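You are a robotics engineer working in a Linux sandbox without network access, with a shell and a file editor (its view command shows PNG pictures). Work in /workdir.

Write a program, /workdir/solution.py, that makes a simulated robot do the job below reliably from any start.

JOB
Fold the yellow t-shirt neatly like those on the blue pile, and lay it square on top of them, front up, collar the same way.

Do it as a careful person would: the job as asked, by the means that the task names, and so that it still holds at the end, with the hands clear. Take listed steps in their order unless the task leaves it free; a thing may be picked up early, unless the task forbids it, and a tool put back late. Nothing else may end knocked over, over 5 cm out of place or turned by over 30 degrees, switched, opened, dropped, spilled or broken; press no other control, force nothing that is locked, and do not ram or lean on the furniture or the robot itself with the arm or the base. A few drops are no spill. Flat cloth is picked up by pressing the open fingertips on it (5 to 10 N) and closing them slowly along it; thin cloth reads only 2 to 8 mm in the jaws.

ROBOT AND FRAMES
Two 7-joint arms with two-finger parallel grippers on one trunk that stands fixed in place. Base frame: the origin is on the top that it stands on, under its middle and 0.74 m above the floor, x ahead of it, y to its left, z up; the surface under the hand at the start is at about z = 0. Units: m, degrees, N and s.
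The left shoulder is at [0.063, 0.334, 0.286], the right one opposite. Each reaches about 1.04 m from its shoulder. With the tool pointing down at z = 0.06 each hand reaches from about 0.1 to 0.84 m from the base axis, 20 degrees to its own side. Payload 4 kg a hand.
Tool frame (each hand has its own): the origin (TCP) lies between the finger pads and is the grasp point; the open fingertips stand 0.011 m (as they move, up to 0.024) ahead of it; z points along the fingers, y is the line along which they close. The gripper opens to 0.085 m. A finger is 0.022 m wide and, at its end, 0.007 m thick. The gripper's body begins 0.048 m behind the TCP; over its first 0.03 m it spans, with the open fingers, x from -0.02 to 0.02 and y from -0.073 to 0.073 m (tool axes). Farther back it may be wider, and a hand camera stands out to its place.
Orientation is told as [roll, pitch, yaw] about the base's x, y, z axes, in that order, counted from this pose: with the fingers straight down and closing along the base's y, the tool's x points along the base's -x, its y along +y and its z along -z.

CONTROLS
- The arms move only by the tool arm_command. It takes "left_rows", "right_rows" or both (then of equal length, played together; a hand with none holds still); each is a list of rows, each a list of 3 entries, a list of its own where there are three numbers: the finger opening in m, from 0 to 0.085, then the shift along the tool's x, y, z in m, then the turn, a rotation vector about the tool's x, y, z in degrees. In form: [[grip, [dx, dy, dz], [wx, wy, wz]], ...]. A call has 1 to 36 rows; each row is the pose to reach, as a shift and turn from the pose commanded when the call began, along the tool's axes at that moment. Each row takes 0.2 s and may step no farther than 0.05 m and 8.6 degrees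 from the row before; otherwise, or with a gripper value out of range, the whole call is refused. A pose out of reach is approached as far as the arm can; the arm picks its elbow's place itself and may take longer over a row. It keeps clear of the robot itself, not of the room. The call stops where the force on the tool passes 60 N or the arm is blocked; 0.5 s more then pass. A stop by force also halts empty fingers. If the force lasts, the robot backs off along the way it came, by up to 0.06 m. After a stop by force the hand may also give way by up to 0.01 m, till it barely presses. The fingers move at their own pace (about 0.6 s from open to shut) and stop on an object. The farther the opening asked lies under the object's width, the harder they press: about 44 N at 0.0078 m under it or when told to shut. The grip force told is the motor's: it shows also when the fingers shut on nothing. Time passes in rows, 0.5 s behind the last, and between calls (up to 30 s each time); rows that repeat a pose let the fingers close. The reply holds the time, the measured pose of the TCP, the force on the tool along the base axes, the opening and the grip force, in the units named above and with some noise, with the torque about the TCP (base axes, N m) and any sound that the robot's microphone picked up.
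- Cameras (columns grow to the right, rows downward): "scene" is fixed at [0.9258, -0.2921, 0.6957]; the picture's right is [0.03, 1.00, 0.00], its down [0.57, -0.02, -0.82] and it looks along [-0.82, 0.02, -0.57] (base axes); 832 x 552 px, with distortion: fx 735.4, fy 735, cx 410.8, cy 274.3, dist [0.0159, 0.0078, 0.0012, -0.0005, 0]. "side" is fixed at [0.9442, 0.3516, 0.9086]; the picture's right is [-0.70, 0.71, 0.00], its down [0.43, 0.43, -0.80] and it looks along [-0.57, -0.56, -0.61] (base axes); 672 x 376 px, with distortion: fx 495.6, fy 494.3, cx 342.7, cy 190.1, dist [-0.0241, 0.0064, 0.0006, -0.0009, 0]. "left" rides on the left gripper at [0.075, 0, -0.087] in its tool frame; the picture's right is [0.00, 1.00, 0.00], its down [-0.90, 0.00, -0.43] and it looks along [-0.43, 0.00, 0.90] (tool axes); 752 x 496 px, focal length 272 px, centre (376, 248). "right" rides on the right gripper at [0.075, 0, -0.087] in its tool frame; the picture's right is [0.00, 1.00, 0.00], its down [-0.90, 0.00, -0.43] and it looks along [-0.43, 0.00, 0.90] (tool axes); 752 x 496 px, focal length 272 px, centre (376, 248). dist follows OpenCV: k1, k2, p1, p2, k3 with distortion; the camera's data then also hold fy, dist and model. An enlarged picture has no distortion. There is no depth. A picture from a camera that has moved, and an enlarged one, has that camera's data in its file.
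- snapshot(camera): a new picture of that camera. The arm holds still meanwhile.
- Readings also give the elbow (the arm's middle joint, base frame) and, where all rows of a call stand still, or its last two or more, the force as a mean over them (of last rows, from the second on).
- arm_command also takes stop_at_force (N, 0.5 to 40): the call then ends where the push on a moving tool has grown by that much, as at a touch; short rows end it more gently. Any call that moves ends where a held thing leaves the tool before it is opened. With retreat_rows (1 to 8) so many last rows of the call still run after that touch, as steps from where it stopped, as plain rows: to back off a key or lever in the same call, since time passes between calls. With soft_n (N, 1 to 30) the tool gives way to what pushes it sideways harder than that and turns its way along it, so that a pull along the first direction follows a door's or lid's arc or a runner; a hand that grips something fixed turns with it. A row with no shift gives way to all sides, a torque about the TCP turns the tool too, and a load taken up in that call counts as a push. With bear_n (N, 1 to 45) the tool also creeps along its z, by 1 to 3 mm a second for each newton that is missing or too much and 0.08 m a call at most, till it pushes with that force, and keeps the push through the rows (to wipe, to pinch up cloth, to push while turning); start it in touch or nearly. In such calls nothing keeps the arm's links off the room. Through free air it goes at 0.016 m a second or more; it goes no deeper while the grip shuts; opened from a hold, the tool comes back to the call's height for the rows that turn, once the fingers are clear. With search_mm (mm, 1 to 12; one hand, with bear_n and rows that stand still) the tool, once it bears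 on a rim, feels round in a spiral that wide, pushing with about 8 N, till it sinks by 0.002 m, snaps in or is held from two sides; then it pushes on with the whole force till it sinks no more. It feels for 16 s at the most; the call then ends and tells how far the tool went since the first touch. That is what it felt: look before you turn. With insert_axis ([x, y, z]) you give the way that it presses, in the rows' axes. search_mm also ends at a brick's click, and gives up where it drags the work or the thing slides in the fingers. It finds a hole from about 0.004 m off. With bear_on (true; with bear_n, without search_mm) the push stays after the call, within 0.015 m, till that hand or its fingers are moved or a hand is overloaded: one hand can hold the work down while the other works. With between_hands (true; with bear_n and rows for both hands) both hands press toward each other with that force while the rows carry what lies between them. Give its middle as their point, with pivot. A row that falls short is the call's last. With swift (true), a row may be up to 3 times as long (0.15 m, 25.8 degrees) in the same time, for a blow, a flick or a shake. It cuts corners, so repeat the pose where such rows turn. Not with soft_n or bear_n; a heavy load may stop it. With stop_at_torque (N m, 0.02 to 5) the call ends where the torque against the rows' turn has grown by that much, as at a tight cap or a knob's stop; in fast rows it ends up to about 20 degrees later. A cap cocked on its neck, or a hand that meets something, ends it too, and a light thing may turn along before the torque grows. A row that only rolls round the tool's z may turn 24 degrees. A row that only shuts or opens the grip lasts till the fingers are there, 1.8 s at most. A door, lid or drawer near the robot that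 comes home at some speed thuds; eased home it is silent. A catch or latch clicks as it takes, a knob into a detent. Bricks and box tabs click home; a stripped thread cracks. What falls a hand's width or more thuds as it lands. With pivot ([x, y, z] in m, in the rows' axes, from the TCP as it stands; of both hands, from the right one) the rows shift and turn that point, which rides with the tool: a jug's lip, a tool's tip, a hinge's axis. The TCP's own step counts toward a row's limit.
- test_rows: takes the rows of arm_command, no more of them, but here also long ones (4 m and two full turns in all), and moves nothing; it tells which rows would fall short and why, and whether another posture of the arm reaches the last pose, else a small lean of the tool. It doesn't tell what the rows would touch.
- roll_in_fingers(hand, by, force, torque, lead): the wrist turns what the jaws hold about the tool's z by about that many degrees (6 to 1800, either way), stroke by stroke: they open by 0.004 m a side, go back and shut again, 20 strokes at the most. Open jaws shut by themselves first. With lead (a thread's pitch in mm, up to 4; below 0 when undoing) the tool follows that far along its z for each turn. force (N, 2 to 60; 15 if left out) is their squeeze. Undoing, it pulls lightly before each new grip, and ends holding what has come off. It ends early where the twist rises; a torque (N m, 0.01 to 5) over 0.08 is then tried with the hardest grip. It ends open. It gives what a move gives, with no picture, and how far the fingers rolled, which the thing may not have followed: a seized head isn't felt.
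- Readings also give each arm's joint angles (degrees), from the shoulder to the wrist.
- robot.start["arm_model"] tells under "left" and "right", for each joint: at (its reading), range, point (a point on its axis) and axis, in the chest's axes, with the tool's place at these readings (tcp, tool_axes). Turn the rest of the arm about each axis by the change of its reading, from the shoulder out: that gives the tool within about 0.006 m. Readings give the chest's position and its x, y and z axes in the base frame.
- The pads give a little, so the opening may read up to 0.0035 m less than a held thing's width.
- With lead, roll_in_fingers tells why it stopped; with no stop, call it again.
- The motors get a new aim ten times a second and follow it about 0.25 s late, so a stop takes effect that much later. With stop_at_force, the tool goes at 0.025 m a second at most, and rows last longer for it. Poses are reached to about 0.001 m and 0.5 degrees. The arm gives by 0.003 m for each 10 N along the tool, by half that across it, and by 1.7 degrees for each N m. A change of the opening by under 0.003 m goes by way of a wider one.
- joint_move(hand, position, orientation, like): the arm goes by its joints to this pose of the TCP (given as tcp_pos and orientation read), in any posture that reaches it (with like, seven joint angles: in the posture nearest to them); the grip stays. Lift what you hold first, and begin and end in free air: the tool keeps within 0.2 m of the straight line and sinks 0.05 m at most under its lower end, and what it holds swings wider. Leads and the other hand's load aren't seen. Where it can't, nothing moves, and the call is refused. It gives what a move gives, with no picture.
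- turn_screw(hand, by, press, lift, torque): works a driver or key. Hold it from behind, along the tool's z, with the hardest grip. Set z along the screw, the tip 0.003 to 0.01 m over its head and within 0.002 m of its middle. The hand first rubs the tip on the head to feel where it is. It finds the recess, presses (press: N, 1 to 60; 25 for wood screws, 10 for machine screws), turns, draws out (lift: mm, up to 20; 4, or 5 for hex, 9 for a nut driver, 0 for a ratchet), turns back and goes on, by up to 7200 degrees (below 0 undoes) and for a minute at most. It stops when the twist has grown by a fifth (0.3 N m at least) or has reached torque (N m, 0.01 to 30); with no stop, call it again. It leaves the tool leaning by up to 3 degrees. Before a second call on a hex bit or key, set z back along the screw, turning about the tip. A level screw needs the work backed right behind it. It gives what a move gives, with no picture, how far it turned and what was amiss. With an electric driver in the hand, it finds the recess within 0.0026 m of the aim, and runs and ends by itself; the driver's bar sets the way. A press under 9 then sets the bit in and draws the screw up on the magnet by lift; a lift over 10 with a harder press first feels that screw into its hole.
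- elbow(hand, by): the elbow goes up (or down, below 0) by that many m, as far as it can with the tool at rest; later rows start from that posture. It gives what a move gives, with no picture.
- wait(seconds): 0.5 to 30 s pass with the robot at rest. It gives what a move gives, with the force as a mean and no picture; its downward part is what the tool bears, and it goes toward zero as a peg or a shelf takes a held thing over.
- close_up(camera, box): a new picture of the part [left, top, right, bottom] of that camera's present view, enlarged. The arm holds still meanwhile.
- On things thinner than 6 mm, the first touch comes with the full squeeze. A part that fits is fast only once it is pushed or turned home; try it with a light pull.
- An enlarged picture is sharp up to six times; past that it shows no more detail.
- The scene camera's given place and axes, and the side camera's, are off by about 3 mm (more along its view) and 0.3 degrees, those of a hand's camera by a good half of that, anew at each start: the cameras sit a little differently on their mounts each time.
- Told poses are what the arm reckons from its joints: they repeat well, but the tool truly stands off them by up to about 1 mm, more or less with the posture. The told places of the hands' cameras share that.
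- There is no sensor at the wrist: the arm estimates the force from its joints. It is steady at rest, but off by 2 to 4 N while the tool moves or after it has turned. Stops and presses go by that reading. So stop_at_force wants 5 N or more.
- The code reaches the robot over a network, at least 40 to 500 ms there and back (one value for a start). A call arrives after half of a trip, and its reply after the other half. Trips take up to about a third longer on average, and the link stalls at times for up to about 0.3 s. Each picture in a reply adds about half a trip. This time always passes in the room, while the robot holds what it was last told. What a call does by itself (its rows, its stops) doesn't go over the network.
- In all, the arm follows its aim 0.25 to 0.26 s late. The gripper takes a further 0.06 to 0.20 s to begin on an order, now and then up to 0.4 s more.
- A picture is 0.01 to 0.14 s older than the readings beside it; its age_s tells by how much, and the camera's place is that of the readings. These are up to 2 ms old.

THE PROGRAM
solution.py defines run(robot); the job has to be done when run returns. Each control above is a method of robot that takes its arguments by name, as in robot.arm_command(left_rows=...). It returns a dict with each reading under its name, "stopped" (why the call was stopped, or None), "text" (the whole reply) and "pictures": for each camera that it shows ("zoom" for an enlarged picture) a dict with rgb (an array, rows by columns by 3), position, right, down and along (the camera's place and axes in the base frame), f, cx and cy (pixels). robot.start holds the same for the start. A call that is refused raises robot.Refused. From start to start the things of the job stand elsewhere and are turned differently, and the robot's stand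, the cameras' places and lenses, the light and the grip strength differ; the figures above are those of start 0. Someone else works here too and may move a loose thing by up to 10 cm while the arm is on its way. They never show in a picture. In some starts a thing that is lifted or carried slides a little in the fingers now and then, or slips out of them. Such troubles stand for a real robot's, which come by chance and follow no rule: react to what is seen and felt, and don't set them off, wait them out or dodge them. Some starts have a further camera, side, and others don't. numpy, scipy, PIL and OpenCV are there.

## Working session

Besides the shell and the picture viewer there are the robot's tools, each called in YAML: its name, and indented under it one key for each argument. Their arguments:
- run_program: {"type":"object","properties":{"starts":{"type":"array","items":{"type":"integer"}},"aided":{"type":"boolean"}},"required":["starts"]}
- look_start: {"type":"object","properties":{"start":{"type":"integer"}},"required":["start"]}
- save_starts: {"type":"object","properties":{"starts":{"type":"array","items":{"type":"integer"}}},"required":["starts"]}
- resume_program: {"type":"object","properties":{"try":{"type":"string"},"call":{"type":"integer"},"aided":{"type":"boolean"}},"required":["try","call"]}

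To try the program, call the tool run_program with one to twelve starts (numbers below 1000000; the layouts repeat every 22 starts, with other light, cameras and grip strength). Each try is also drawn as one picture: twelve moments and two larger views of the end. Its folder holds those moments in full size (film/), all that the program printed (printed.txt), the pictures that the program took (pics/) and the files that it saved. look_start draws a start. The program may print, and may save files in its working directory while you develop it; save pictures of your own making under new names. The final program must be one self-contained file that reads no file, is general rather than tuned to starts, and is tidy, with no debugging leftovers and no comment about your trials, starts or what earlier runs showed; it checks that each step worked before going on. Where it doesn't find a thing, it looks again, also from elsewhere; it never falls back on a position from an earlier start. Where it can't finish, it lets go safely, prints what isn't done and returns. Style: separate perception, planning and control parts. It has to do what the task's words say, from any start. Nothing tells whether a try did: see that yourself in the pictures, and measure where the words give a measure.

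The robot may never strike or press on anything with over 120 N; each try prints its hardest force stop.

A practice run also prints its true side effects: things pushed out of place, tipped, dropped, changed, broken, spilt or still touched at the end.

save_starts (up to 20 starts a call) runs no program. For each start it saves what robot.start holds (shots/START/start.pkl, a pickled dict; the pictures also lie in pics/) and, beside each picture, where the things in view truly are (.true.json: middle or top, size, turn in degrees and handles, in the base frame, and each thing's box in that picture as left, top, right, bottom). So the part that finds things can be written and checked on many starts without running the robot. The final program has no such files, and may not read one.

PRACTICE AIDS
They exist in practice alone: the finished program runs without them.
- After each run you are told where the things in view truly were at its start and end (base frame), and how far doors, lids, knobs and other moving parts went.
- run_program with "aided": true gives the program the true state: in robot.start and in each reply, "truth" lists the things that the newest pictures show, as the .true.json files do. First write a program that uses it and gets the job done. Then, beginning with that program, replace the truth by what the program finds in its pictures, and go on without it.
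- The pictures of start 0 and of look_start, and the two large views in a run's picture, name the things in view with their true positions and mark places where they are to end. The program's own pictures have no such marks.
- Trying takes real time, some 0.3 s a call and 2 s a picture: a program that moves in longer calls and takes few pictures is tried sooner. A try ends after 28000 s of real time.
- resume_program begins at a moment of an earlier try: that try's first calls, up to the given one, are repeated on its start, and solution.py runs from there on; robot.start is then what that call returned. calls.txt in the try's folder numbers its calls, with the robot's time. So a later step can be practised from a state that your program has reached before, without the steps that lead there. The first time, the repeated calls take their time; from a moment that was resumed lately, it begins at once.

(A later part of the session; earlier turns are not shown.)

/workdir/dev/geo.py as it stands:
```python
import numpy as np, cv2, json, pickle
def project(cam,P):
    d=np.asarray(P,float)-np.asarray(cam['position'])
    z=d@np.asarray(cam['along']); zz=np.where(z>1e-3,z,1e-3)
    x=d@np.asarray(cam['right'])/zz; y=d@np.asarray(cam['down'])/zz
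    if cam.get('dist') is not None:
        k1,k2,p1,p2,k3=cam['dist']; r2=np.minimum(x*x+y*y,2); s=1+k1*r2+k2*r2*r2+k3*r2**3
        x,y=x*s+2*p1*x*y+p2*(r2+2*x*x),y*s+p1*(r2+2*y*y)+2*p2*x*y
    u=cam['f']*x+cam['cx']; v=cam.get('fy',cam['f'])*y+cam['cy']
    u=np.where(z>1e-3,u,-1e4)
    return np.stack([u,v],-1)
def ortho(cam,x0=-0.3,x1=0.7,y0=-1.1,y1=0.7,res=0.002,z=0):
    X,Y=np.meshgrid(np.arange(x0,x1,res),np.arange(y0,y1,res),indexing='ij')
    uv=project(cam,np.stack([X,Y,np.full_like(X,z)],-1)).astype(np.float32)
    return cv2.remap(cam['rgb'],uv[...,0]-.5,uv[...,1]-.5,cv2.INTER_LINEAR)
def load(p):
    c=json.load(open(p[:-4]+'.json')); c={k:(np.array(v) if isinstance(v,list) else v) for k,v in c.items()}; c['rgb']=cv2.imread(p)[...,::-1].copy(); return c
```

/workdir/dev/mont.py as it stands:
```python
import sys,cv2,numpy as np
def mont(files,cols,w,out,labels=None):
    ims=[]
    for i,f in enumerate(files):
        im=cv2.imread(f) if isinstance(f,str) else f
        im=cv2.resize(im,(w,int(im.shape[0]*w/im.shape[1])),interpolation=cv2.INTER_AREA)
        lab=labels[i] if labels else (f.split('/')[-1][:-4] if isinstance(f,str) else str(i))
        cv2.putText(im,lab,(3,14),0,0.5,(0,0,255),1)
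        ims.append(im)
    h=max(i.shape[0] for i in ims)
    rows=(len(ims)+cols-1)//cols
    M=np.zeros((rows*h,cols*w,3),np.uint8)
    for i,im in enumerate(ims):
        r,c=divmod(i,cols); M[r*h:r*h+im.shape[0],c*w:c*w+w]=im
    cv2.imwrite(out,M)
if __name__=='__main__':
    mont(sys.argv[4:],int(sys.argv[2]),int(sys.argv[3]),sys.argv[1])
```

run_program:
  starts: [0,2,3,7,11,12,13,20]
  aided: true

```text
start 0: the program ran to its end; ended at 60 s after 26 calls; force stops 0; side effects: te shirt is still touched; picture: runs/005_start0/film.png
truly, at the start (base frame, m): yellow t-shirt middle [0.286, -0.252, 0.035], its own corners (two of the hem, then the upper outer ends) [[0.33, -0.236, 0.003], [0.288, -0.239, 0.001], [0.225, -0.192, 0.001], [0.328, -0.347, 0.001]], the middle of its top edge [0.237, -0.278, 0.007], 21% lying open; folded blue t-shirt middle [0.339, 0.125, 0.031], turned 91.0 degrees; folded blue t-shirt middle [0.34, 0.133, 0.01], turned 89.0 degrees
truly, at the end (base frame, m): yellow t-shirt middle [0.307, -0.267, 0.033], its own corners (two of the hem, then the upper outer ends) [[0.382, -0.449, 0.024], [0.222, -0.45, 0.081], [0.201, -0.118, 0.154], [0.538, -0.248, -0.024]], the middle of its top edge [0.358, -0.085, 0.007], 68% lying open; folded blue t-shirt middle [0.339, 0.125, 0.031], turned 91.0 degrees; folded blue t-shirt middle [0.34, 0.133, 0.01], turned 89.0 degrees; teal basin middle [0.0, -0.77, 0.05], turned 94.0 degrees
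4, -0.068, 0.405], [0.539, -0.48, 0.405]], 'lies_open': 0.19, 'neck': [0.537, -0.279, 0.276]}
[lay2] t=39.7 wall=616
    l [ 0.2483 -0.0648  0.1806] yaw 180 [0. 0.] F [-1.5, -1.6, 1.1] gap 0.0024 43.8 q [ 58  25  -9  99   5  55 -69] err 0.0009
    r [ 0.2489 -0.4844  0.1802] yaw 90 [0. 0.] F [0.9, 2.2, 1.6] gap 0.0032 43.3 q [-27   2  14 132  -1  46 -49] err 0.0006
    truth {'top_z': 0.172, 'own_corners': [[0.471, -0.433, 0.002], [0.473, -0.126, 0.013], [0.25, -0.064, 0.154], [0.249, -0.481, 0.155]], 'lies_open': 0.61, 'neck': [0.236, -0.277, 0.028]}
[look2] t=43.8 wall=720
    l [ 0.2486 -0.0648  0.1797] yaw 180 [0. 0.] F [-1.5, -2.0, 1.4] gap 0.0024 43.6 q [ 58  25  -9  99   5  55 -69] err 0.0005
    r [ 0.4988 -0.3259  0.2499] yaw 130 [0. 0.] F [1.6, 3.1, 1.7] gap 0.0404 0.0 q [ -3  21  -4  92   2  67 -52] err 0.0009
    truth {'top_z': 0.168, 'own_corners': [[0.45, -0.428, 0.002], [0.491, -0.122, 0.013], [0.25, -0.064, 0.154], [0.23, -0.477, 0.001]], 'lies_open': 0.64, 'neck': [0.246, -0.235, 0.002]}
[aside] t=45.2 wall=755
    l [0.2786 0.0155 0.1803] yaw 180 [0. 0.] F [-1.1, -1.3, 1.6] gap 0.0024 44.5 q [ 48  19  -9 109   3  52 -58] err 0.0007
    r [ 0.4987 -0.3259  0.2499] yaw 130 [0. 0.] F [2.7, 3.6, 2.3] gap 0.0404 0.0 q [ -3  21  -4  92   2  67 -52] err 0.0010
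[pinch] t=49.4 wall=847
    l [0.2787 0.0146 0.1799] yaw 180 [0. 0.] F [-1.1, -0.3, 2.6] gap 0.0024 44.1 q [ 48  19  -8 109   3  52 -59] err 0.0005
    r [ 0.4917 -0.1216  0.0268] yaw 180 [0. 0.] F [1.9, 4.3, 8.6] gap 0.0044 12.7 q [ 16  45 -14  99  16  38 -40] err 0.0029
[hang3] t=54.3 wall=966
    l [ 0.5485 -0.115   0.4802] yaw 90 [ 18. -16.] F [-0.9, -1.5, 2.3] gap 0.0024 44.0 q [ 37  38 -20  27  16  92  43] err 0.0005
    r [ 0.5488 -0.4252  0.4199] yaw 90 [0. 0.] F [1.6, 2.6, 0.6] gap 0.004 10.6 q [ -8  27   7  51  -3 102 -77] err 0.0003
    truth {'top_z': 0.469, 'own_corners': [[0.586, -0.466, 0.146], [0.575, -0.453, 0.387], [0.556, -0.125, 0.457], [0.521, -0.215, -0.001]], 'lies_open': 0.16, 'neck': [0.59, -0.089, 0.207]}
[lay3] t=59.1 wall=1040
    l [ 0.2009 -0.115   0.1793] yaw 90 [0. 0.] F [-0.4, -2.3, 0.5] gap 0.0024 43.6 q [ 58  31 -22  93  13  59   6] err 0.0011
    r [ 0.2006 -0.4253  0.1205] yaw 90 [-9.  6.] F [1.2, 2.0, 2.0] gap 0.004 9.8 q [-24  10  12 141  -3  40 -52] err 0.0008
    truth {'top_z': 0.168, 'own_corners': [[0.382, -0.449, 0.024], [0.222, -0.449, 0.081], [0.201, -0.118, 0.154], [0.538, -0.248, -0.024]], 'lies_open': 0.68, 'neck': [0.358, -0.085, 0.007]}

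start 2: the program ran to its end; ended at 66 s after 26 calls; force stops 0; side effects: te shirt is still touched; picture: runs/005_start2/film.png
truly, at the start (base frame, m): yellow t-shirt middle [0.388, -0.289, 0.035], its own corners (two of the hem, then the upper outer ends) [[0.435, -0.288, 0.003], [0.394, -0.277, 0.001], [0.349, -0.213, 0.001], [0.398, -0.393, 0.001]], the middle of its top edge [0.334, -0.298, 0.007], 20% lying open; folded blue t-shirt middle [0.339, 0.125, 0.031], turned 91.0 degrees; folded blue t-shirt middle [0.34, 0.133, 0.01], turned 89.0 degrees
truly, at the end (base frame, m): yellow t-shirt middle [0.326, -0.272, 0.029], its own corners (two of the hem, then the upper outer ends) [[0.388, -0.535, 0.002], [0.21, -0.456, 0.096], [0.2, -0.115, 0.157], [0.534, -0.244, -0.049]], the middle of its top edge [0.379, -0.083, 0.002], 78% lying open; folded blue t-shirt middle [0.339, 0.125, 0.031], turned 91.0 degrees; folded blue t-shirt middle [0.34, 0.133, 0.01], turned 89.0 degrees; teal basin middle [0.0, -0.77, 0.05], turned 94.0 degrees
, 0.406], [0.538, -0.481, 0.404]], 'lies_open': 0.19, 'neck': [0.527, -0.279, 0.275]}
[lay2] t=43.7 wall=624
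    l [ 0.2484 -0.0647  0.1799] yaw 180 [0. 0.] F [2.5, -3.5, -3.3] gap 0.0021 42.2 q [ 59  25  -7  99   4  56 -68] err 0.0007
    r [ 0.2486 -0.4853  0.1804] yaw 90 [0. 0.] F [0.7, -2.9, -0.2] gap 0.0032 41.9 q [-21   2  20 132  -1  46 -49] err 0.0006
    truth {'top_z': 0.172, 'own_corners': [[0.475, -0.456, 0.002], [0.495, -0.147, 0.013], [0.247, -0.064, 0.156], [0.248, -0.481, 0.155]], 'lies_open': 0.63, 'neck': [0.233, -0.278, 0.026]}
[look2] t=48.4 wall=720
    l [ 0.2489 -0.0646  0.1799] yaw 180 [0. 0.] F [2.1, -3.0, -2.7] gap 0.0021 42.1 q [ 59  25  -7  99   4  56 -68] err 0.0004
    r [ 0.499  -0.3263  0.2498] yaw 130 [0. 0.] F [0.4, -2.8, 0.4] gap 0.0403 0.0 q [  1  20   1  92   0  67 -50] err 0.0013
    truth {'top_z': 0.169, 'own_corners': [[0.463, -0.455, 0.002], [0.505, -0.145, 0.012], [0.247, -0.064, 0.156], [0.23, -0.486, 0.001]], 'lies_open': 0.67, 'neck': [0.233, -0.246, 0.002]}
[aside] t=50.1 wall=751
    l [0.2786 0.0156 0.1802] yaw 180 [0. 0.] F [1.3, -3.2, -1.4] gap 0.0021 41.7 q [ 50  19  -7 109   2  52 -58] err 0.0007
    r [ 0.4989 -0.3262  0.2498] yaw 130 [0. 0.] F [1.1, -2.6, 0.9] gap 0.0403 0.1 q [  1  20   1  92   0  67 -50] err 0.0012
[pinch] t=54.2 wall=826
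    l [0.2787 0.0151 0.1799] yaw 180 [0. 0.] F [1.9, -2.5, -1.6] gap 0.0021 41.7 q [ 50  19  -7 109   3  52 -58] err 0.0003
    r [ 0.5055 -0.1449  0.0268] yaw 180 [0. 0.] F [1.1, -2.7, 4.2] gap 0.0053 5.7 q [ 16  45 -10  98  12  38 -33] err 0.0028
[hang3] t=59.2 wall=886
    l [ 0.5487 -0.115   0.4794] yaw 90 [ 18. -16.] F [2.0, 1.3, -1.2] gap 0.0021 42.0 q [ 37  38 -19  27  15  92  44] err 0.0007
    r [ 0.5489 -0.4247  0.4203] yaw 90 [0. 0.] F [1.3, -2.1, -0.2] gap 0.0035 42.0 q [ -4  27  14  51  -6 103 -75] err 0.0004
    truth {'top_z': 0.471, 'own_corners': [[0.516, -0.477, 0.133], [0.56, -0.459, 0.401], [0.556, -0.121, 0.458], [0.522, -0.215, -0.013]], 'lies_open': 0.14, 'neck': [0.564, -0.087, 0.202]}
[lay3] t=63.8 wall=928
    l [ 0.1992 -0.115   0.1805] yaw 90 [0. 0.] F [0.5, -2.6, -2.0] gap 0.0021 41.3 q [ 58  30 -23  93  14  59   5] err 0.0009
    r [ 0.1993 -0.4243  0.1203] yaw 90 [-9.  6.] F [0.4, -2.3, 0.2] gap 0.0035 41.8 q [-19  10  18 141  -4  40 -49] err 0.0010
    truth {'top_z': 0.169, 'own_corners': [[0.388, -0.535, 0.002], [0.21, -0.456, 0.096], [0.2, -0.115, 0.157], [0.536, -0.243, -0.049]], 'lies_open': 0.78, 'neck': [0.379, -0.083, 0.002]}

start 3: the program ran to its end; ended at 57 s after 26 calls; force stops 0; side effects: te shirt is still touched; picture: runs/005_start3/film.png
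truly, at the start (base frame, m): yellow t-shirt middle [0.292, -0.099, 0.035], its own corners (two of the hem, then the upper outer ends) [[0.334, -0.079, 0.003], [0.293, -0.086, 0.001], [0.225, -0.046, 0.001], [0.344, -0.19, 0.001]], the middle of its top edge [0.246, -0.13, 0.007], 21% lying open; folded blue t-shirt middle [0.289, 0.275, 0.031], turned 91.0 degrees
truly, at the end (base frame, m): yellow t-shirt middle [0.302, -0.16, 0.034], its own corners (two of the hem, then the upper outer ends) [[0.382, -0.413, 0.01], [0.214, -0.353, 0.08], [0.2, -0.02, 0.154], [0.477, -0.106, -0.071]], the middle of its top edge [0.33, 0.026, 0.002], 72% lying open; folded blue t-shirt middle [0.289, 0.275, 0.031], turned 91.0 degrees; folded blue t-shirt middle [0.29, 0.283, 0.01], turned 89.0 degrees; teal basin middle [-0.05, -0.62, 0.05], turned 94.0 degrees
8, -0.386, 0.404]], 'lies_open': 0.19, 'neck': [0.474, -0.184, 0.278]}
[lay2] t=37.3 wall=642
    l [0.1987 0.0308 0.1798] yaw 250 [0. 0.] F [4.8, -3.3, -3.1] gap 0.0031 29.9 q [  62   13   -3  118    1   49 -136] err 0.0009
    r [ 0.1986 -0.3898  0.1801] yaw 90 [-9.  4.] F [1.1, -1.8, -1.3] gap 0.0037 29.7 q [  2  -4  24 138   2  55 -69] err 0.0005
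    truth {'top_z': 0.172, 'own_corners': [[0.416, -0.336, 0.002], [0.416, -0.025, 0.011], [0.198, 0.03, 0.155], [0.194, -0.384, 0.155]], 'lies_open': 0.6, 'neck': [0.193, -0.184, 0.028]}
[look2] t=41.5 wall=752
    l [0.199  0.0306 0.1801] yaw 250 [0. 0.] F [4.8, -3.1, -2.7] gap 0.0031 29.6 q [  62   13   -3  118    1   49 -136] err 0.0006
    r [ 0.4487 -0.2308  0.2508] yaw 130 [0. 0.] F [0.0, -3.0, -1.5] gap 0.0403 0.0 q [ 19  16   6  99  -2  66 -62] err 0.0012
    truth {'top_z': 0.17, 'own_corners': [[0.398, -0.333, 0.002], [0.431, -0.021, 0.01], [0.198, 0.03, 0.155], [0.173, -0.391, 0.001]], 'lies_open': 0.63, 'neck': [0.179, -0.151, 0.002]}
[aside] t=42.9 wall=790
    l [0.2287 0.1103 0.1799] yaw 250 [0. 0.] F [4.8, -3.4, -2.1] gap 0.0031 30.1 q [  53    6    0  127    0   47 -122] err 0.0004
    r [ 0.4487 -0.2307  0.2507] yaw 130 [0. 0.] F [0.8, -2.2, -1.3] gap 0.0403 0.0 q [ 19  16   6  99  -2  66 -62] err 0.0010
[pinch] t=46.8 wall=870
    l [0.2287 0.1101 0.1798] yaw 250 [0. 0.] F [5.4, -4.0, -3.4] gap 0.0031 30.1 q [  53    6    0  127    0   47 -122] err 0.0004
    r [ 0.4311 -0.0211  0.0267] yaw 180 [0. 0.] F [-0.7, -5.0, 3.2] gap 0.004 7.7 q [ 35  45  -6  99   7  37 -45] err 0.0027
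[hang3] t=51.5 wall=942
    l [ 0.4991 -0.0198  0.4797] yaw 160 [ 8. -6.] F [6.4, -4.5, -4.2] gap 0.0031 30.4 q [ 38  33  -3  30   2 107 -19] err 0.0004
    r [ 0.4995 -0.33    0.4206] yaw 90 [0. 0.] F [1.0, -1.6, -1.3] gap 0.0037 6.9 q [ 13  18  20  65  -6  98 -85] err 0.0008
    truth {'top_z': 0.471, 'own_corners': [[0.522, -0.386, 0.131], [0.524, -0.355, 0.385], [0.503, -0.022, 0.455], [0.498, -0.119, 0.005]], 'lies_open': 0.13, 'neck': [0.504, 0.02, 0.214]}
[lay3] t=56.1 wall=987
    l [ 0.1997 -0.02    0.1798] yaw 160 [0. 0.] F [6.8, -5.2, -4.0] gap 0.0031 30.0 q [ 60  19 -10 110   4  51 -52] err 0.0004
    r [ 0.2019 -0.3298  0.1204] yaw 90 [-18.  -0.] F [0.0, -0.2, -2.5] gap 0.0037 6.5 q [ 15  13  17 141  -4  44 -84] err 0.0020
    truth {'top_z': 0.17, 'own_corners': [[0.382, -0.413, 0.01], [0.214, -0.353, 0.08], [0.2, -0.02, 0.154], [0.477, -0.106, -0.071]], 'lies_open': 0.72, 'neck': [0.33, 0.026, 0.002]}

start 7: the program ran to its end; ended at 59 s after 26 calls; force stops 0; side effects: te shirt is still touched; picture: runs/005_start7/film.png
truly, at the start (base frame, m): yellow t-shirt middle [0.324, -0.065, 0.035], its own corners (two of the hem, then the upper outer ends) [[0.368, -0.053, 0.003], [0.327, -0.052, 0.001], [0.267, 0.0, 0.001], [0.358, -0.163, 0.001]], the middle of its top edge [0.273, -0.087, 0.007], 21% lying open; folded blue t-shirt middle [0.339, 0.325, 0.031], turned 91.0 degrees; folded blue t-shirt middle [0.34, 0.333, 0.01], turned 89.0 degrees
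truly, at the end (base frame, m): yellow t-shirt middle [0.299, -0.156, 0.034], its own corners (two of the hem, then the upper outer ends) [[0.388, -0.408, 0.01], [0.208, -0.357, 0.084], [0.202, -0.02, 0.155], [0.54, -0.095, -0.008]], the middle of its top edge [0.323, 0.039, 0.002], 76% lying open; teal basin middle [0.0, -0.57, 0.05], turned 94.0 degrees; folded blue t-shirt middle [0.339, 0.325, 0.031], turned 91.0 degrees; folded blue t-shirt middle [0.34, 0.333, 0.01], turned 89.0 degrees
[0.538, -0.386, 0.404]], 'lies_open': 0.19, 'neck': [0.52, -0.184, 0.279]}
[lay2] t=39.3 wall=625
    l [0.2488 0.0305 0.1803] yaw 250 [0. 0.] F [0.7, 4.1, 4.2] gap 0.0028 39.0 q [  53   16   -6  114    2   50 -130] err 0.0006
    r [ 0.2489 -0.3898  0.1801] yaw 90 [-0.  0.] F [-2.0, 0.1, 2.8] gap 0.0031 38.7 q [  6  -4  22 138   2  47 -75] err 0.0002
    truth {'top_z': 0.172, 'own_corners': [[0.472, -0.348, 0.011], [0.482, -0.041, 0.013], [0.249, 0.031, 0.155], [0.248, -0.386, 0.155]], 'lies_open': 0.63, 'neck': [0.222, -0.184, 0.031]}
[look2] t=42.6 wall=709
    l [0.2497 0.0313 0.1804] yaw 250 [0. 0.] F [0.8, 3.5, 2.9] gap 0.0028 38.8 q [  53   16   -6  114    2   50 -130] err 0.0015
    r [ 0.4994 -0.2293  0.2496] yaw 130 [0. 0.] F [-3.1, -1.1, 2.3] gap 0.0403 0.2 q [ 18  22   7  90  -3  68 -60] err 0.0009
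    truth {'top_z': 0.172, 'own_corners': [[0.455, -0.345, 0.011], [0.498, -0.038, 0.013], [0.249, 0.031, 0.155], [0.218, -0.392, 0.001]], 'lies_open': 0.65, 'neck': [0.221, -0.149, 0.002]}
[aside] t=44.6 wall=756
    l [0.279  0.1095 0.1804] yaw 250 [0. 0.] F [1.2, 2.1, 3.9] gap 0.0028 38.5 q [  42   10   -3  121    1   48 -116] err 0.0006
    r [ 0.499  -0.2298  0.2497] yaw 130 [0. 0.] F [-2.7, 0.1, 1.7] gap 0.0403 0.0 q [ 18  22   7  90  -3  68 -60] err 0.0004
[pinch] t=48.7 wall=844
    l [0.2789 0.1095 0.1803] yaw 250 [0. 0.] F [1.0, 0.7, 4.8] gap 0.0028 38.8 q [  42   10   -3  122    1   48 -116] err 0.0006
    r [ 0.4988 -0.0372  0.0267] yaw 180 [0. 0.] F [-3.3, -1.3, 9.3] gap 0.0039 18.1 q [ 31  48  -5  89   6  43 -38] err 0.0029
[hang3] t=53.3 wall=934
    l [ 0.5486 -0.0197  0.4802] yaw 160 [13. -9.] F [3.0, 2.2, 3.7] gap 0.0028 39.1 q [ 33  35 -10  27   7 102 -18] err 0.0005
    r [ 0.5487 -0.3302  0.42  ] yaw 90 [0. 0.] F [-1.2, 0.4, 0.4] gap 0.0028 38.5 q [ 10  26  20  54  -9 102 -84] err 0.0004
    truth {'top_z': 0.47, 'own_corners': [[0.542, -0.398, 0.14], [0.566, -0.357, 0.387], [0.555, -0.023, 0.456], [0.507, -0.101, 0.004]], 'lies_open': 0.14, 'neck': [0.572, 0.015, 0.222]}
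[lay3] t=57.9 wall=985
    l [ 0.2008 -0.02    0.1804] yaw 160 [0. 0.] F [1.6, 3.9, 4.2] gap 0.0028 38.7 q [ 56  19 -16 110   7  52 -55] err 0.0009
    r [ 0.1994 -0.3299  0.12  ] yaw 90 [-17.  -0.] F [-0.8, -0.5, 3.1] gap 0.0028 38.5 q [ 15  13  19 141  -4  44 -83] err 0.0006
    truth {'top_z': 0.17, 'own_corners': [[0.388, -0.408, 0.01], [0.208, -0.357, 0.084], [0.202, -0.02, 0.155], [0.54, -0.095, -0.008]], 'lies_open': 0.76, 'neck': [0.323, 0.039, 0.002]}

start 11: the program ran to its end; ended at 60 s after 28 calls; force stops 0; side effects: te shirt is still touched; picture: runs/005_start11/film.png
truly, at the start (base frame, m): yellow t-shirt middle [0.322, -0.395, 0.035], its own corners (two of the hem, then the upper outer ends) [[0.368, -0.395, 0.003], [0.328, -0.383, 0.001], [0.286, -0.317, 0.001], [0.328, -0.499, 0.001]], the middle of its top edge [0.267, -0.402, 0.007], 21% lying open; folded blue t-shirt middle [0.339, 0.025, 0.031], turned 91.0 degrees; folded blue t-shirt middle [0.34, 0.034, 0.01], turned 89.0 degrees
truly, at the end (base frame, m): yellow t-shirt middle [0.304, -0.376, 0.071], its own corners (two of the hem, then the upper outer ends) [[0.269, -0.529, 0.247], [0.269, -0.22, 0.25], [0.382, -0.224, 0.017], [0.39, -0.538, 0.014]], the middle of its top edge [0.45, -0.376, 0.002], 46% lying open; folded blue t-shirt middle [0.339, 0.025, 0.031], turned 91.0 degrees; folded blue t-shirt middle [0.34, 0.034, 0.01], turned 89.0 degrees
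1.4, 0.9] gap 0.0035 22.8 q [-43  11  13 121  -3  48 -32] err 0.0008
    truth {'top_z': 0.173, 'own_corners': [[0.478, -0.554, 0.002], [0.501, -0.247, 0.013], [0.25, -0.165, 0.159], [0.247, -0.581, 0.155]], 'lies_open': 0.65, 'neck': [0.243, -0.379, 0.027]}
[lower] t=44.0 wall=681
    l [ 0.2004 -0.1656  0.0702] yaw 180 [0. 0.] F [0.7, -0.1, -4.5] gap 0.0023 23.3 q [ 71  43  -5  90   4  47 -77] err 0.0007
    r [ 0.1997 -0.5848  0.0702] yaw 90 [0. 0.] F [-2.8, 0.3, -0.6] gap 0.0035 22.2 q [-54  24  10 134 -11  23 -17] err 0.0004
[release] t=45.8 wall=715
    l [ 0.1999 -0.1653  0.1507] yaw 180 [0. 0.] F [-0.2, -1.6, -5.1] gap 0.0406 0.1 q [ 71  36  -5  86   3  58 -77] err 0.0008
    r [ 0.1994 -0.5854  0.1506] yaw 90 [0. 0.] F [-1.9, -1.1, -0.3] gap 0.0406 0.0 q [-50  12  13 128  -4  41 -24] err 0.0009
[look2] t=49.1 wall=722
    l [ 0.519  -0.2249  0.2489] yaw 180 [ 7. -8.] F [1.0, -1.0, -3.3] gap 0.0406 0.1 q [ 50  56  -3  28   3  85 -51] err 0.0011
    r [ 0.5187 -0.5248  0.25  ] yaw 180 [0. 0.] F [-2.1, -0.2, 0.5] gap 0.0406 0.1 q [-30  29 -11  79   5  72  19] err 0.0004
    truth {'top_z': 0.029, 'own_corners': [[0.478, -0.554, 0.002], [0.501, -0.247, 0.013], [0.174, -0.142, 0.006], [0.175, -0.598, 0.001]], 'lies_open': 0.79, 'neck': [0.241, -0.376, 0.002]}
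[pinch] t=52.2 wall=755
    l [ 0.5003 -0.2488  0.027 ] yaw 180 [ 4. -0.] F [0.7, -3.0, -2.0] gap 0.0023 22.2 q [ 54  74  -1  27   4  76 -55] err 0.0029
    r [ 0.4789 -0.5529  0.0261] yaw 180 [0. 0.] F [-3.1, 2.0, 4.1] gap 0.0023 22.7 q [-34  44  -8 100  10  36  20] err 0.0025
[hang3] t=55.6 wall=829
    l [ 0.5489 -0.2214  0.4806] yaw 180 [ 24. -27.] F [0.7, -0.2, -4.1] gap 0.0023 21.9 q [ 48  39  -2  28   2  77 -49] err 0.0007
    r [ 0.5488 -0.5296  0.4801] yaw 180 [ 7. -3.] F [-3.1, 0.4, 0.0] gap 0.0023 23.0 q [-27  30 -13  36   8 108  19] err 0.0007
    truth {'top_z': 0.467, 'own_corners': [[0.551, -0.531, 0.457], [0.557, -0.23, 0.463], [0.574, -0.211, 0.113], [0.567, -0.54, 0.113]], 'lies_open': 0.15, 'neck': [0.533, -0.387, 0.041]}
[lay3] t=59.1 wall=897
    l [ 0.2686 -0.2214  0.2702] yaw 180 [0. 0.] F [0.6, -0.3, -5.7] gap 0.0023 22.5 q [ 67  41  -5  53   3  86 -71] err 0.0006
    r [ 0.2688 -0.5284  0.2703] yaw 180 [0. 0.] F [-2.3, -0.4, -0.8] gap 0.0023 22.8 q [-50   0  -6 114   0  66  44] err 0.0006
    truth {'top_z': 0.257, 'own_corners': [[0.269, -0.529, 0.247], [0.269, -0.22, 0.25], [0.382, -0.224, 0.017], [0.39, -0.538, 0.014]], 'lies_open': 0.46, 'neck': [0.45, -0.376, 0.002]}

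start 12: the program ran to its end; ended at 58 s after 28 calls; force stops 0; side effects: te shirt is still touched; picture: runs/005_start12/film.png
truly, at the start (base frame, m): yellow t-shirt middle [0.388, -0.247, 0.035], its own corners (two of the hem, then the upper outer ends) [[0.433, -0.235, 0.003], [0.391, -0.234, 0.001], [0.332, -0.182, 0.001], [0.421, -0.346, 0.001]], the middle of its top edge [0.337, -0.268, 0.007], 21% lying open; folded blue t-shirt middle [0.339, 0.075, 0.031], turned 91.0 degrees; folded blue t-shirt middle [0.34, 0.083, 0.01], turned 89.0 degrees
truly, at the end (base frame, m): yellow t-shirt middle [0.304, -0.326, 0.073], its own corners (two of the hem, then the upper outer ends) [[0.264, -0.481, 0.251], [0.271, -0.169, 0.252], [0.382, -0.173, 0.022], [0.383, -0.471, 0.013]], the middle of its top edge [0.449, -0.33, 0.002], 45% lying open; folded blue t-shirt middle [0.339, 0.075, 0.031], turned 91.0 degrees; folded blue t-shirt middle [0.34, 0.083, 0.01], turned 89.0 degrees
F [0.5, 4.5, -2.2] gap 0.0032 39.0 q [-23   6  27 127  -4  47 -37] err 0.0004
    truth {'top_z': 0.172, 'own_corners': [[0.483, -0.508, 0.002], [0.502, -0.196, 0.012], [0.251, -0.115, 0.156], [0.248, -0.53, 0.155]], 'lies_open': 0.65, 'neck': [0.25, -0.33, 0.026]}
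[lower] t=41.2 wall=633
    l [ 0.1996 -0.1154  0.0695] yaw 180 [0. 0.] F [-2.5, 0.7, -0.3] gap 0.0021 38.8 q [ 68  39  -7 101   7  41 -79] err 0.0008
    r [ 0.1995 -0.5352  0.0695] yaw 90 [0. 0.] F [0.0, 3.7, -2.3] gap 0.0032 39.3 q [-41  22  19 142 -22  19 -10] err 0.0007
[release] t=43.0 wall=664
    l [ 0.1995 -0.1156  0.1501] yaw 180 [0. 0.] F [-0.9, 1.5, -1.2] gap 0.0399 0.0 q [ 67  31  -8  96   5  53 -77] err 0.0008
    r [ 0.2    -0.5349  0.1503] yaw 90 [0. 0.] F [-0.9, 4.0, -2.6] gap 0.0403 0.0 q [-28   7  31 135  -6  39 -27] err 0.0003
[look2] t=46.3 wall=670
    l [ 0.5192 -0.1756  0.2495] yaw 180 [ 3. -3.] F [0.1, 2.7, -1.2] gap 0.0399 0.1 q [ 46  56  -5  27   4  93 -49] err 0.0008
    r [ 0.5194 -0.4748  0.25  ] yaw 180 [0. 0.] F [-0.9, 5.4, -4.3] gap 0.0403 0.0 q [-14  26   5  84  -2  70  20] err 0.0004
    truth {'top_z': 0.026, 'own_corners': [[0.483, -0.508, 0.002], [0.502, -0.196, 0.012], [0.176, -0.094, 0.009], [0.17, -0.548, 0.001]], 'lies_open': 0.8, 'neck': [0.249, -0.331, 0.005]}
[pinch] t=49.4 wall=702
    l [ 0.5023 -0.1985  0.0263] yaw 180 [0. 0.] F [-3.5, -0.1, 3.0] gap 0.0021 38.8 q [ 48  69  -4  41   4  71 -51] err 0.0034
    r [ 0.4839 -0.5069  0.0262] yaw 180 [0. 0.] F [0.0, 7.2, 1.7] gap 0.0021 38.7 q [-21  42   3 104  -4  34  27] err 0.0026
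[hang3] t=52.8 wall=767
    l [ 0.5496 -0.1689  0.4803] yaw 180 [ 21. -21.] F [-0.3, 2.0, 0.5] gap 0.0021 38.5 q [ 44  38  -6  28   5  84 -47] err 0.0007
    r [ 0.5496 -0.4814  0.48  ] yaw 180 [ 6. -2.] F [0.0, 6.3, -4.4] gap 0.0021 39.1 q [-16  28   5  38  -3 108  18] err 0.0006
    truth {'top_z': 0.467, 'own_corners': [[0.547, -0.482, 0.461], [0.557, -0.175, 0.464], [0.565, -0.145, 0.117], [0.558, -0.489, 0.114]], 'lies_open': 0.14, 'neck': [0.536, -0.334, 0.044]}
[lay3] t=56.9 wall=840
    l [ 0.2696 -0.1692  0.2699] yaw 180 [0. 0.] F [-0.5, 0.7, -1.3] gap 0.0021 38.5 q [ 63  34  -8  67   4  79 -70] err 0.0008
    r [ 0.2687 -0.4808  0.2697] yaw 180 [0. 0.] F [0.4, 6.9, -4.7] gap 0.0021 39.3 q [-26  -5  10 118   1  66  35] err 0.0006
    truth {'top_z': 0.257, 'own_corners': [[0.264, -0.481, 0.251], [0.271, -0.169, 0.251], [0.382, -0.173, 0.022], [0.383, -0.471, 0.013]], 'lies_open': 0.45, 'neck': [0.449, -0.33, 0.002]}

start 13: the program ran to its end; ended at 65 s after 28 calls; force stops 0; side effects: te shirt is still touched; picture: runs/005_start13/film.png
truly, at the start (base frame, m): yellow t-shirt middle [0.317, -0.266, 0.035], its own corners (two of the hem, then the upper outer ends) [[0.357, -0.243, 0.003], [0.316, -0.253, 0.001], [0.245, -0.219, 0.001], [0.376, -0.352, 0.001]], the middle of its top edge [0.274, -0.301, 0.007], 21% lying open; folded blue t-shirt middle [0.289, 0.075, 0.031], turned 91.0 degrees; folded blue t-shirt middle [0.29, 0.083, 0.01], turned 89.0 degrees
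truly, at the end (base frame, m): yellow t-shirt middle [0.259, -0.334, 0.072], its own corners (two of the hem, then the upper outer ends) [[0.213, -0.482, 0.245], [0.218, -0.169, 0.256], [0.351, -0.174, 0.013], [0.332, -0.519, 0.014]], the middle of its top edge [0.403, -0.339, 0.002], 46% lying open; folded blue t-shirt middle [0.289, 0.075, 0.031], turned 91.0 degrees; folded blue t-shirt middle [0.29, 0.083, 0.01], turned 89.0 degrees
ap 0.0036 29.0 q [-26   2  32 132  -2  46 -31] err 0.0005
    truth {'top_z': 0.171, 'own_corners': [[0.429, -0.5, 0.002], [0.428, -0.185, 0.012], [0.197, -0.117, 0.155], [0.198, -0.531, 0.155]], 'lies_open': 0.61, 'neck': [0.198, -0.333, 0.027]}
[lower] t=45.9 wall=748
    l [ 0.2    -0.1155  0.0699] yaw 250 [0. 0.] F [2.3, 2.1, 2.9] gap 0.0029 29.4 q [  78   38    9  101   -9   41 -135] err 0.0005
    r [ 0.1997 -0.5344  0.0692] yaw 90 [0. 0.] F [0.4, -1.5, -2.1] gap 0.0036 29.1 q [-38  22  22 142 -25  20  -8] err 0.0010
[release] t=47.8 wall=792
    l [ 0.2001 -0.115   0.1504] yaw 250 [0. 0.] F [3.7, 1.5, 2.2] gap 0.0396 0.1 q [  78   30    9   97   -6   53 -137] err 0.0004
    r [ 0.2    -0.5356  0.1503] yaw 90 [0. 0.] F [1.9, -1.6, -3.4] gap 0.0403 0.0 q [-25   7  35 135  -7  39 -26] err 0.0007
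[look2] t=51.0 wall=801
    l [ 0.4684 -0.175   0.2498] yaw 180 [0. 0.] F [1.8, 2.0, 2.5] gap 0.0396 0.1 q [ 50  53  -5  33   4  94 -52] err 0.0006
    r [ 0.4691 -0.4748  0.2501] yaw 180 [0. 0.] F [-0.4, -1.8, -4.1] gap 0.0403 0.0 q [-12  20  10  93  -4  68  24] err 0.0002
    truth {'top_z': 0.034, 'own_corners': [[0.429, -0.5, 0.002], [0.428, -0.185, 0.012], [0.17, -0.104, 0.001], [0.17, -0.562, 0.001]], 'lies_open': 0.71, 'neck': [0.198, -0.333, 0.002]}
[pinch] t=54.9 wall=834
    l [ 0.4278 -0.1873  0.0265] yaw 180 [0. 0.] F [4.1, 0.1, 6.5] gap 0.0024 28.8 q [ 52  60  -4  61   4  58 -57] err 0.0034
    r [ 0.4298 -0.4984  0.0264] yaw 180 [0. 0.] F [0.8, 0.6, 3.9] gap 0.0019 28.6 q [-20  38   6 114  -9  28  33] err 0.0030
[hang3] t=59.0 wall=911
    l [ 0.4986 -0.1675  0.4797] yaw 250 [ 17. -19.] F [1.2, 0.7, 2.6] gap 0.0024 28.9 q [  52   36   14   28  -10   91 -115] err 0.0005
    r [ 0.4983 -0.4826  0.479 ] yaw 180 [ 3. -1.] F [-0.3, -1.5, -3.6] gap 0.0019 29.1 q [-14  21  10  48  -4 108  22] err 0.0012
    truth {'top_z': 0.471, 'own_corners': [[0.493, -0.483, 0.454], [0.502, -0.173, 0.466], [0.533, -0.176, 0.121], [0.506, -0.513, 0.115]], 'lies_open': 0.14, 'neck': [0.493, -0.33, 0.047]}
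[lay3] t=63.0 wall=952
    l [ 0.2189 -0.167   0.2699] yaw 250 [0. 0.] F [2.3, 0.8, 2.3] gap 0.0024 28.8 q [  79   31   12   72   -6   78 -138] err 0.0005
    r [ 0.2184 -0.4822  0.2693] yaw 180 [0. 0.] F [1.7, -1.6, -3.7] gap 0.0019 28.9 q [-24 -11  17 123   3  67  39] err 0.0010
    truth {'top_z': 0.257, 'own_corners': [[0.213, -0.482, 0.245], [0.218, -0.169, 0.256], [0.351, -0.174, 0.013], [0.332, -0.519, 0.014]], 'lies_open': 0.46, 'neck': [0.403, -0.339, 0.002]}

start 20: the program ran to its end; ended at 62 s after 28 calls; force stops 0; side effects: te shirt is still touched; picture: runs/005_start20/film.png
truly, at the start (base frame, m): yellow t-shirt middle [0.308, -0.371, 0.035], its own corners (two of the hem, then the upper outer ends) [[0.354, -0.373, 0.003], [0.315, -0.36, 0.001], [0.275, -0.292, 0.001], [0.31, -0.475, 0.001]], the middle of its top edge [0.253, -0.376, 0.007], 21% lying open; folded blue t-shirt middle [0.289, 0.025, 0.031], turned 91.0 degrees; folded blue t-shirt middle [0.29, 0.033, 0.01], turned 89.0 degrees
truly, at the end (base frame, m): yellow t-shirt middle [0.261, -0.384, 0.071], its own corners (two of the hem, then the upper outer ends) [[0.215, -0.532, 0.249], [0.219, -0.219, 0.253], [0.35, -0.232, 0.016], [0.337, -0.565, 0.013]], the middle of its top edge [0.407, -0.391, 0.002], 48% lying open; folded blue t-shirt middle [0.289, 0.025, 0.031], turned 91.0 degrees; folded blue t-shirt middle [0.29, 0.033, 0.01], turned 89.0 degrees
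q [-44   8  20 125  -4  48 -24] err 0.0004
    truth {'top_z': 0.172, 'own_corners': [[0.43, -0.557, 0.002], [0.447, -0.245, 0.011], [0.199, -0.166, 0.163], [0.198, -0.581, 0.155]], 'lies_open': 0.66, 'neck': [0.191, -0.379, 0.028]}
[lower] t=44.9 wall=695
    l [ 0.2005 -0.1658  0.0693] yaw 250 [0. 0.] F [-1.9, -3.8, -0.1] gap 0.0024 26.8 q [  80   43   11   91  -10   47 -135] err 0.0012
    r [ 0.1997 -0.5849  0.0697] yaw 90 [0. 0.] F [-1.7, 0.4, 0.5] gap 0.0036 26.5 q [-52  24  13 134 -14  23 -14] err 0.0004
[release] t=46.6 wall=740
    l [ 0.2    -0.165   0.1507] yaw 250 [0. 0.] F [-2.3, -3.5, -0.7] gap 0.0404 0.0 q [  82   36   12   86   -9   58 -137] err 0.0007
    r [ 0.1997 -0.5849  0.1507] yaw 90 [0. 0.] F [-0.9, 0.3, -0.6] gap 0.0404 0.0 q [-46  12  19 128  -6  41 -21] err 0.0008
[look2] t=49.8 wall=754
    l [ 0.4701 -0.2258  0.25  ] yaw 180 [ 3. -4.] F [-3.4, -2.9, -1.0] gap 0.0404 0.1 q [ 53  56  -2  27   1  91 -54] err 0.0014
    r [ 0.4695 -0.5253  0.2503] yaw 180 [0. 0.] F [-1.4, 1.8, 1.7] gap 0.0404 0.0 q [-29  23  -5  89   2  69  24] err 0.0007
    truth {'top_z': 0.031, 'own_corners': [[0.43, -0.557, 0.002], [0.447, -0.245, 0.011], [0.151, -0.142, 0.005], [0.163, -0.609, 0.001]], 'lies_open': 0.76, 'neck': [0.206, -0.382, 0.003]}
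[pinch] t=53.1 wall=786
    l [ 0.4472 -0.2477  0.027 ] yaw 180 [0. 0.] F [-1.5, -6.6, 2.3] gap 0.0024 27.3 q [ 56  69  -1  39   1  71 -56] err 0.0040
    r [ 0.431  -0.5566  0.0263] yaw 180 [0. 0.] F [-1.6, 3.0, 7.3] gap 0.0024 26.8 q [-34  41  -4 108   5  31  28] err 0.0025
[hang3] t=57.1 wall=866
    l [ 0.4991 -0.2192  0.4803] yaw 250 [ 19. -24.] F [-3.4, -1.6, 0.6] gap 0.0024 27.2 q [  55   38   13   28  -10   84 -118] err 0.0005
    r [ 0.4987 -0.532   0.4801] yaw 180 [ 4. -2.] F [-1.2, 1.2, 0.3] gap 0.0024 26.7 q [-28  24  -6  45   3 107  23] err 0.0008
    truth {'top_z': 0.473, 'own_corners': [[0.496, -0.533, 0.459], [0.505, -0.226, 0.465], [0.523, -0.241, 0.123], [0.505, -0.54, 0.111]], 'lies_open': 0.15, 'neck': [0.479, -0.374, 0.048]}
[lay3] t=60.7 wall=922
    l [ 0.2182 -0.2189  0.2698] yaw 250 [0. 0.] F [-0.8, -3.2, 0.3] gap 0.0024 27.2 q [  80   38   12   60   -7   83 -139] err 0.0008
    r [ 0.2182 -0.5309  0.2697] yaw 180 [0. 0.] F [-2.0, 2.6, 1.7] gap 0.0024 26.8 q [-49  -5   3 118   0  66  52] err 0.0009
    truth {'top_z': 0.257, 'own_corners': [[0.215, -0.532, 0.249], [0.219, -0.219, 0.253], [0.35, -0.232, 0.016], [0.337, -0.565, 0.013]], 'lies_open': 0.48, 'neck': [0.407, -0.391, 0.002]}
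```

```bash
cd /workdir; for d in runs/005*; do echo $d; grep -E "^\[|NOTE" $d/printed.txt | cut -c1-220 | tr '\n' ';'; echo; done
```

```text
runs/005_start0
[jump [  5.   3.   0. 106.   1.  61.  -5.] 0.0000] t=7.6 wall=12;[jump [ 32.  10.   0.  97.   6.  64. -35.] 0.0002] t=17.0 wall=30;[pinch] t=20.5 wall=74;[lay1] t=28.4 wall=295;[pinch] t=31.9 wall=401;[hang2] t=35.9 wall=513;[lay2] t=39.7 wall=616;[look2] t=43.8 wall=720;[aside] t=45.2 wall=755;[pinch] t=49.4 wall=847;[hang3] t=54.3 wall=966;[lay3] t=59.1 wall=1040;
runs/005_start11
[jump [-20.   5.   0. 103.  -4.  62.  22.] 0.0000] t=9.1 wall=15;[jump [ 47.  23.   0.  80.   8.  71. -50.] 0.0000] t=19.3 wall=35;[pinch] t=23.5 wall=93;[lay1] t=31.3 wall=317;[pinch] t=34.8 wall=408;[hang2] t=38.7 wall=522;[lay2] t=42.2 wall=628;[lower] t=44.0 wall=681;[release] t=45.8 wall=715;[look2] t=49.1 wall=722;[pinch] t=52.2 wall=755;[hang3] t=55.6 wall=829;[lay3] t=59.1 wall=897;
runs/005_start12
[jump [  6.   3.   0. 106.   1.  61.  -6.] 0.0000] t=7.9 wall=14;[jump [ 32.  10.   0.  98.   6.  64. -34.] 0.0002] t=17.1 wall=29;[pinch] t=20.8 wall=67;[lay1] t=28.6 wall=288;[pinch] t=32.1 wall=387;[hang2] t=36.0 wall=491;[lay2] t=39.5 wall=587;[lower] t=41.2 wall=633;[release] t=43.0 wall=664;[look2] t=46.3 wall=670;[pinch] t=49.4 wall=702;[hang3] t=52.8 wall=767;[lay3] t=56.9 wall=840;
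runs/005_start13
[jump [  2.   3.   0. 106.   0.  61.  -2.] 0.0000] t=7.9 wall=15;[jump [ 34.  11.   0.  96.   6.  64. -36.] 0.0002] t=17.6 wall=32;[pinch] t=22.0 wall=80;[lay1] t=30.0 wall=315;[pinch] t=34.8 wall=438;[hang2] t=38.9 wall=548;[lay2] t=43.4 wall=675;[lower] t=45.9 wall=748;[release] t=47.8 wall=792;[look2] t=51.0 wall=801;[pinch] t=54.9 wall=834;[hang3] t=59.0 wall=911;[lay3] t=63.0 wall=952;
runs/005_start2
[jump [ -2.   3.   0. 106.  -0.  61.   2.] 0.0000] t=8.6 wall=15;[jump [ 37.  13.   0.  94.   7.  65. -39.] 0.0002] t=18.6 wall=32;[pinch] t=23.3 wall=68;[lay1] t=31.3 wall=300;[pinch] t=35.1 wall=404;[hang2] t=39.2 wall=515;[lay2] t=43.7 wall=624;[look2] t=48.4 wall=720;[aside] t=50.1 wall=751;[pinch] t=54.2 wall=826;[hang3] t=59.2 wall=886;[lay3] t=63.8 wall=928;
runs/005_start20
[jump [-16.   4.   0. 104.  -3.  62.  18.] 0.0000] t=9.1 wall=14;[jump [ 45.  20.   0.  84.   8.  69. -48.] 0.0000] t=18.7 wall=32;[pinch] t=23.2 wall=76;[lay1] t=30.9 wall=304;[pinch] t=35.3 wall=424;[hang2] t=39.1 wall=536;[lay2] t=43.0 wall=642;[lower] t=44.9 wall=695;[release] t=46.6 wall=740;[look2] t=49.8 wall=754;[pinch] t=53.1 wall=786;[hang3] t=57.1 wall=866;[lay3] t=60.7 wall=922;
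runs/005_start3
[jump [ 30.   9.   0.  99.   5.  63. -32.] 0.0003] t=6.4 wall=10;[jump [  9.   3.   0. 106.   2.  61.  -9.] 0.0000] t=14.3 wall=25;[pinch] t=18.2 wall=77;[lay1] t=25.6 wall=293;[pinch] t=30.2 wall=430;[hang2] t=33.4 wall=532;[lay2] t=37.3 wall=642;[look2] t=41.5 wall=752;[aside] t=42.9 wall=790;[pinch] t=46.8 wall=870;[hang3] t=51.5 wall=942;[lay3] t=56.1 wall=987;
runs/005_start7
[jump [ 34.  11.   0.  96.   6.  64. -36.] 0.0002] t=9.2 wall=15;[jump [  2.   3.   0. 106.   0.  61.  -3.] 0.0000] t=17.2 wall=31;[pinch] t=20.6 wall=74;[lay1] t=28.5 wall=310;[pinch] t=32.6 wall=420;[hang2] t=35.7 wall=513;[lay2] t=39.3 wall=625;[look2] t=42.6 wall=709;[aside] t=44.6 wall=756;[pinch] t=48.7 wall=844;[hang3] t=53.3 wall=934;[lay3] t=57.9 wall=985;
```

```bash
cd /workdir && cat > dev/ov.py <<'E'
import sys;sys.path.insert(0,'dev')
from geo import *
from mont import mont
import glob
def ov(p,x0=0.0,x1=0.6,y0=-0.7,y1=0.15,res=0.0012,grid=True):
    o=ortho(load(p),x0,x1,y0,y1,res)[...,::-1].copy()
    if grid:
        for x in np.arange(x0,x1,.05):
            for y in np.arange(y0,y1,.05): cv2.circle(o,(int(round((y-y0)/res)),int(round((x-x0)/res))),2 if abs(round(x*10)-x*10)+abs(round(y*10)-y*10)<.01 else 1,(255,0,0),-1)
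    return o
def pics(run,cam): return sorted(glob.glob(f'runs/{run}/pics/*_{cam}.png'))
E
rm -f dev/m.png; python3 -c "
exec(open('dev/ov.py').read())
ims=[]
for s in (11,12,13,20):
    r=pics(f'005_start{s}','right'); ims+=[ov(r[-2]), pics(f'005_start{s}','scene')[-2], sorted(glob.glob(f'runs/005_start{s}/film/*'))[-1]]
mont(ims,3,600,'dev/m.png')"
```

```text
(no output)
```

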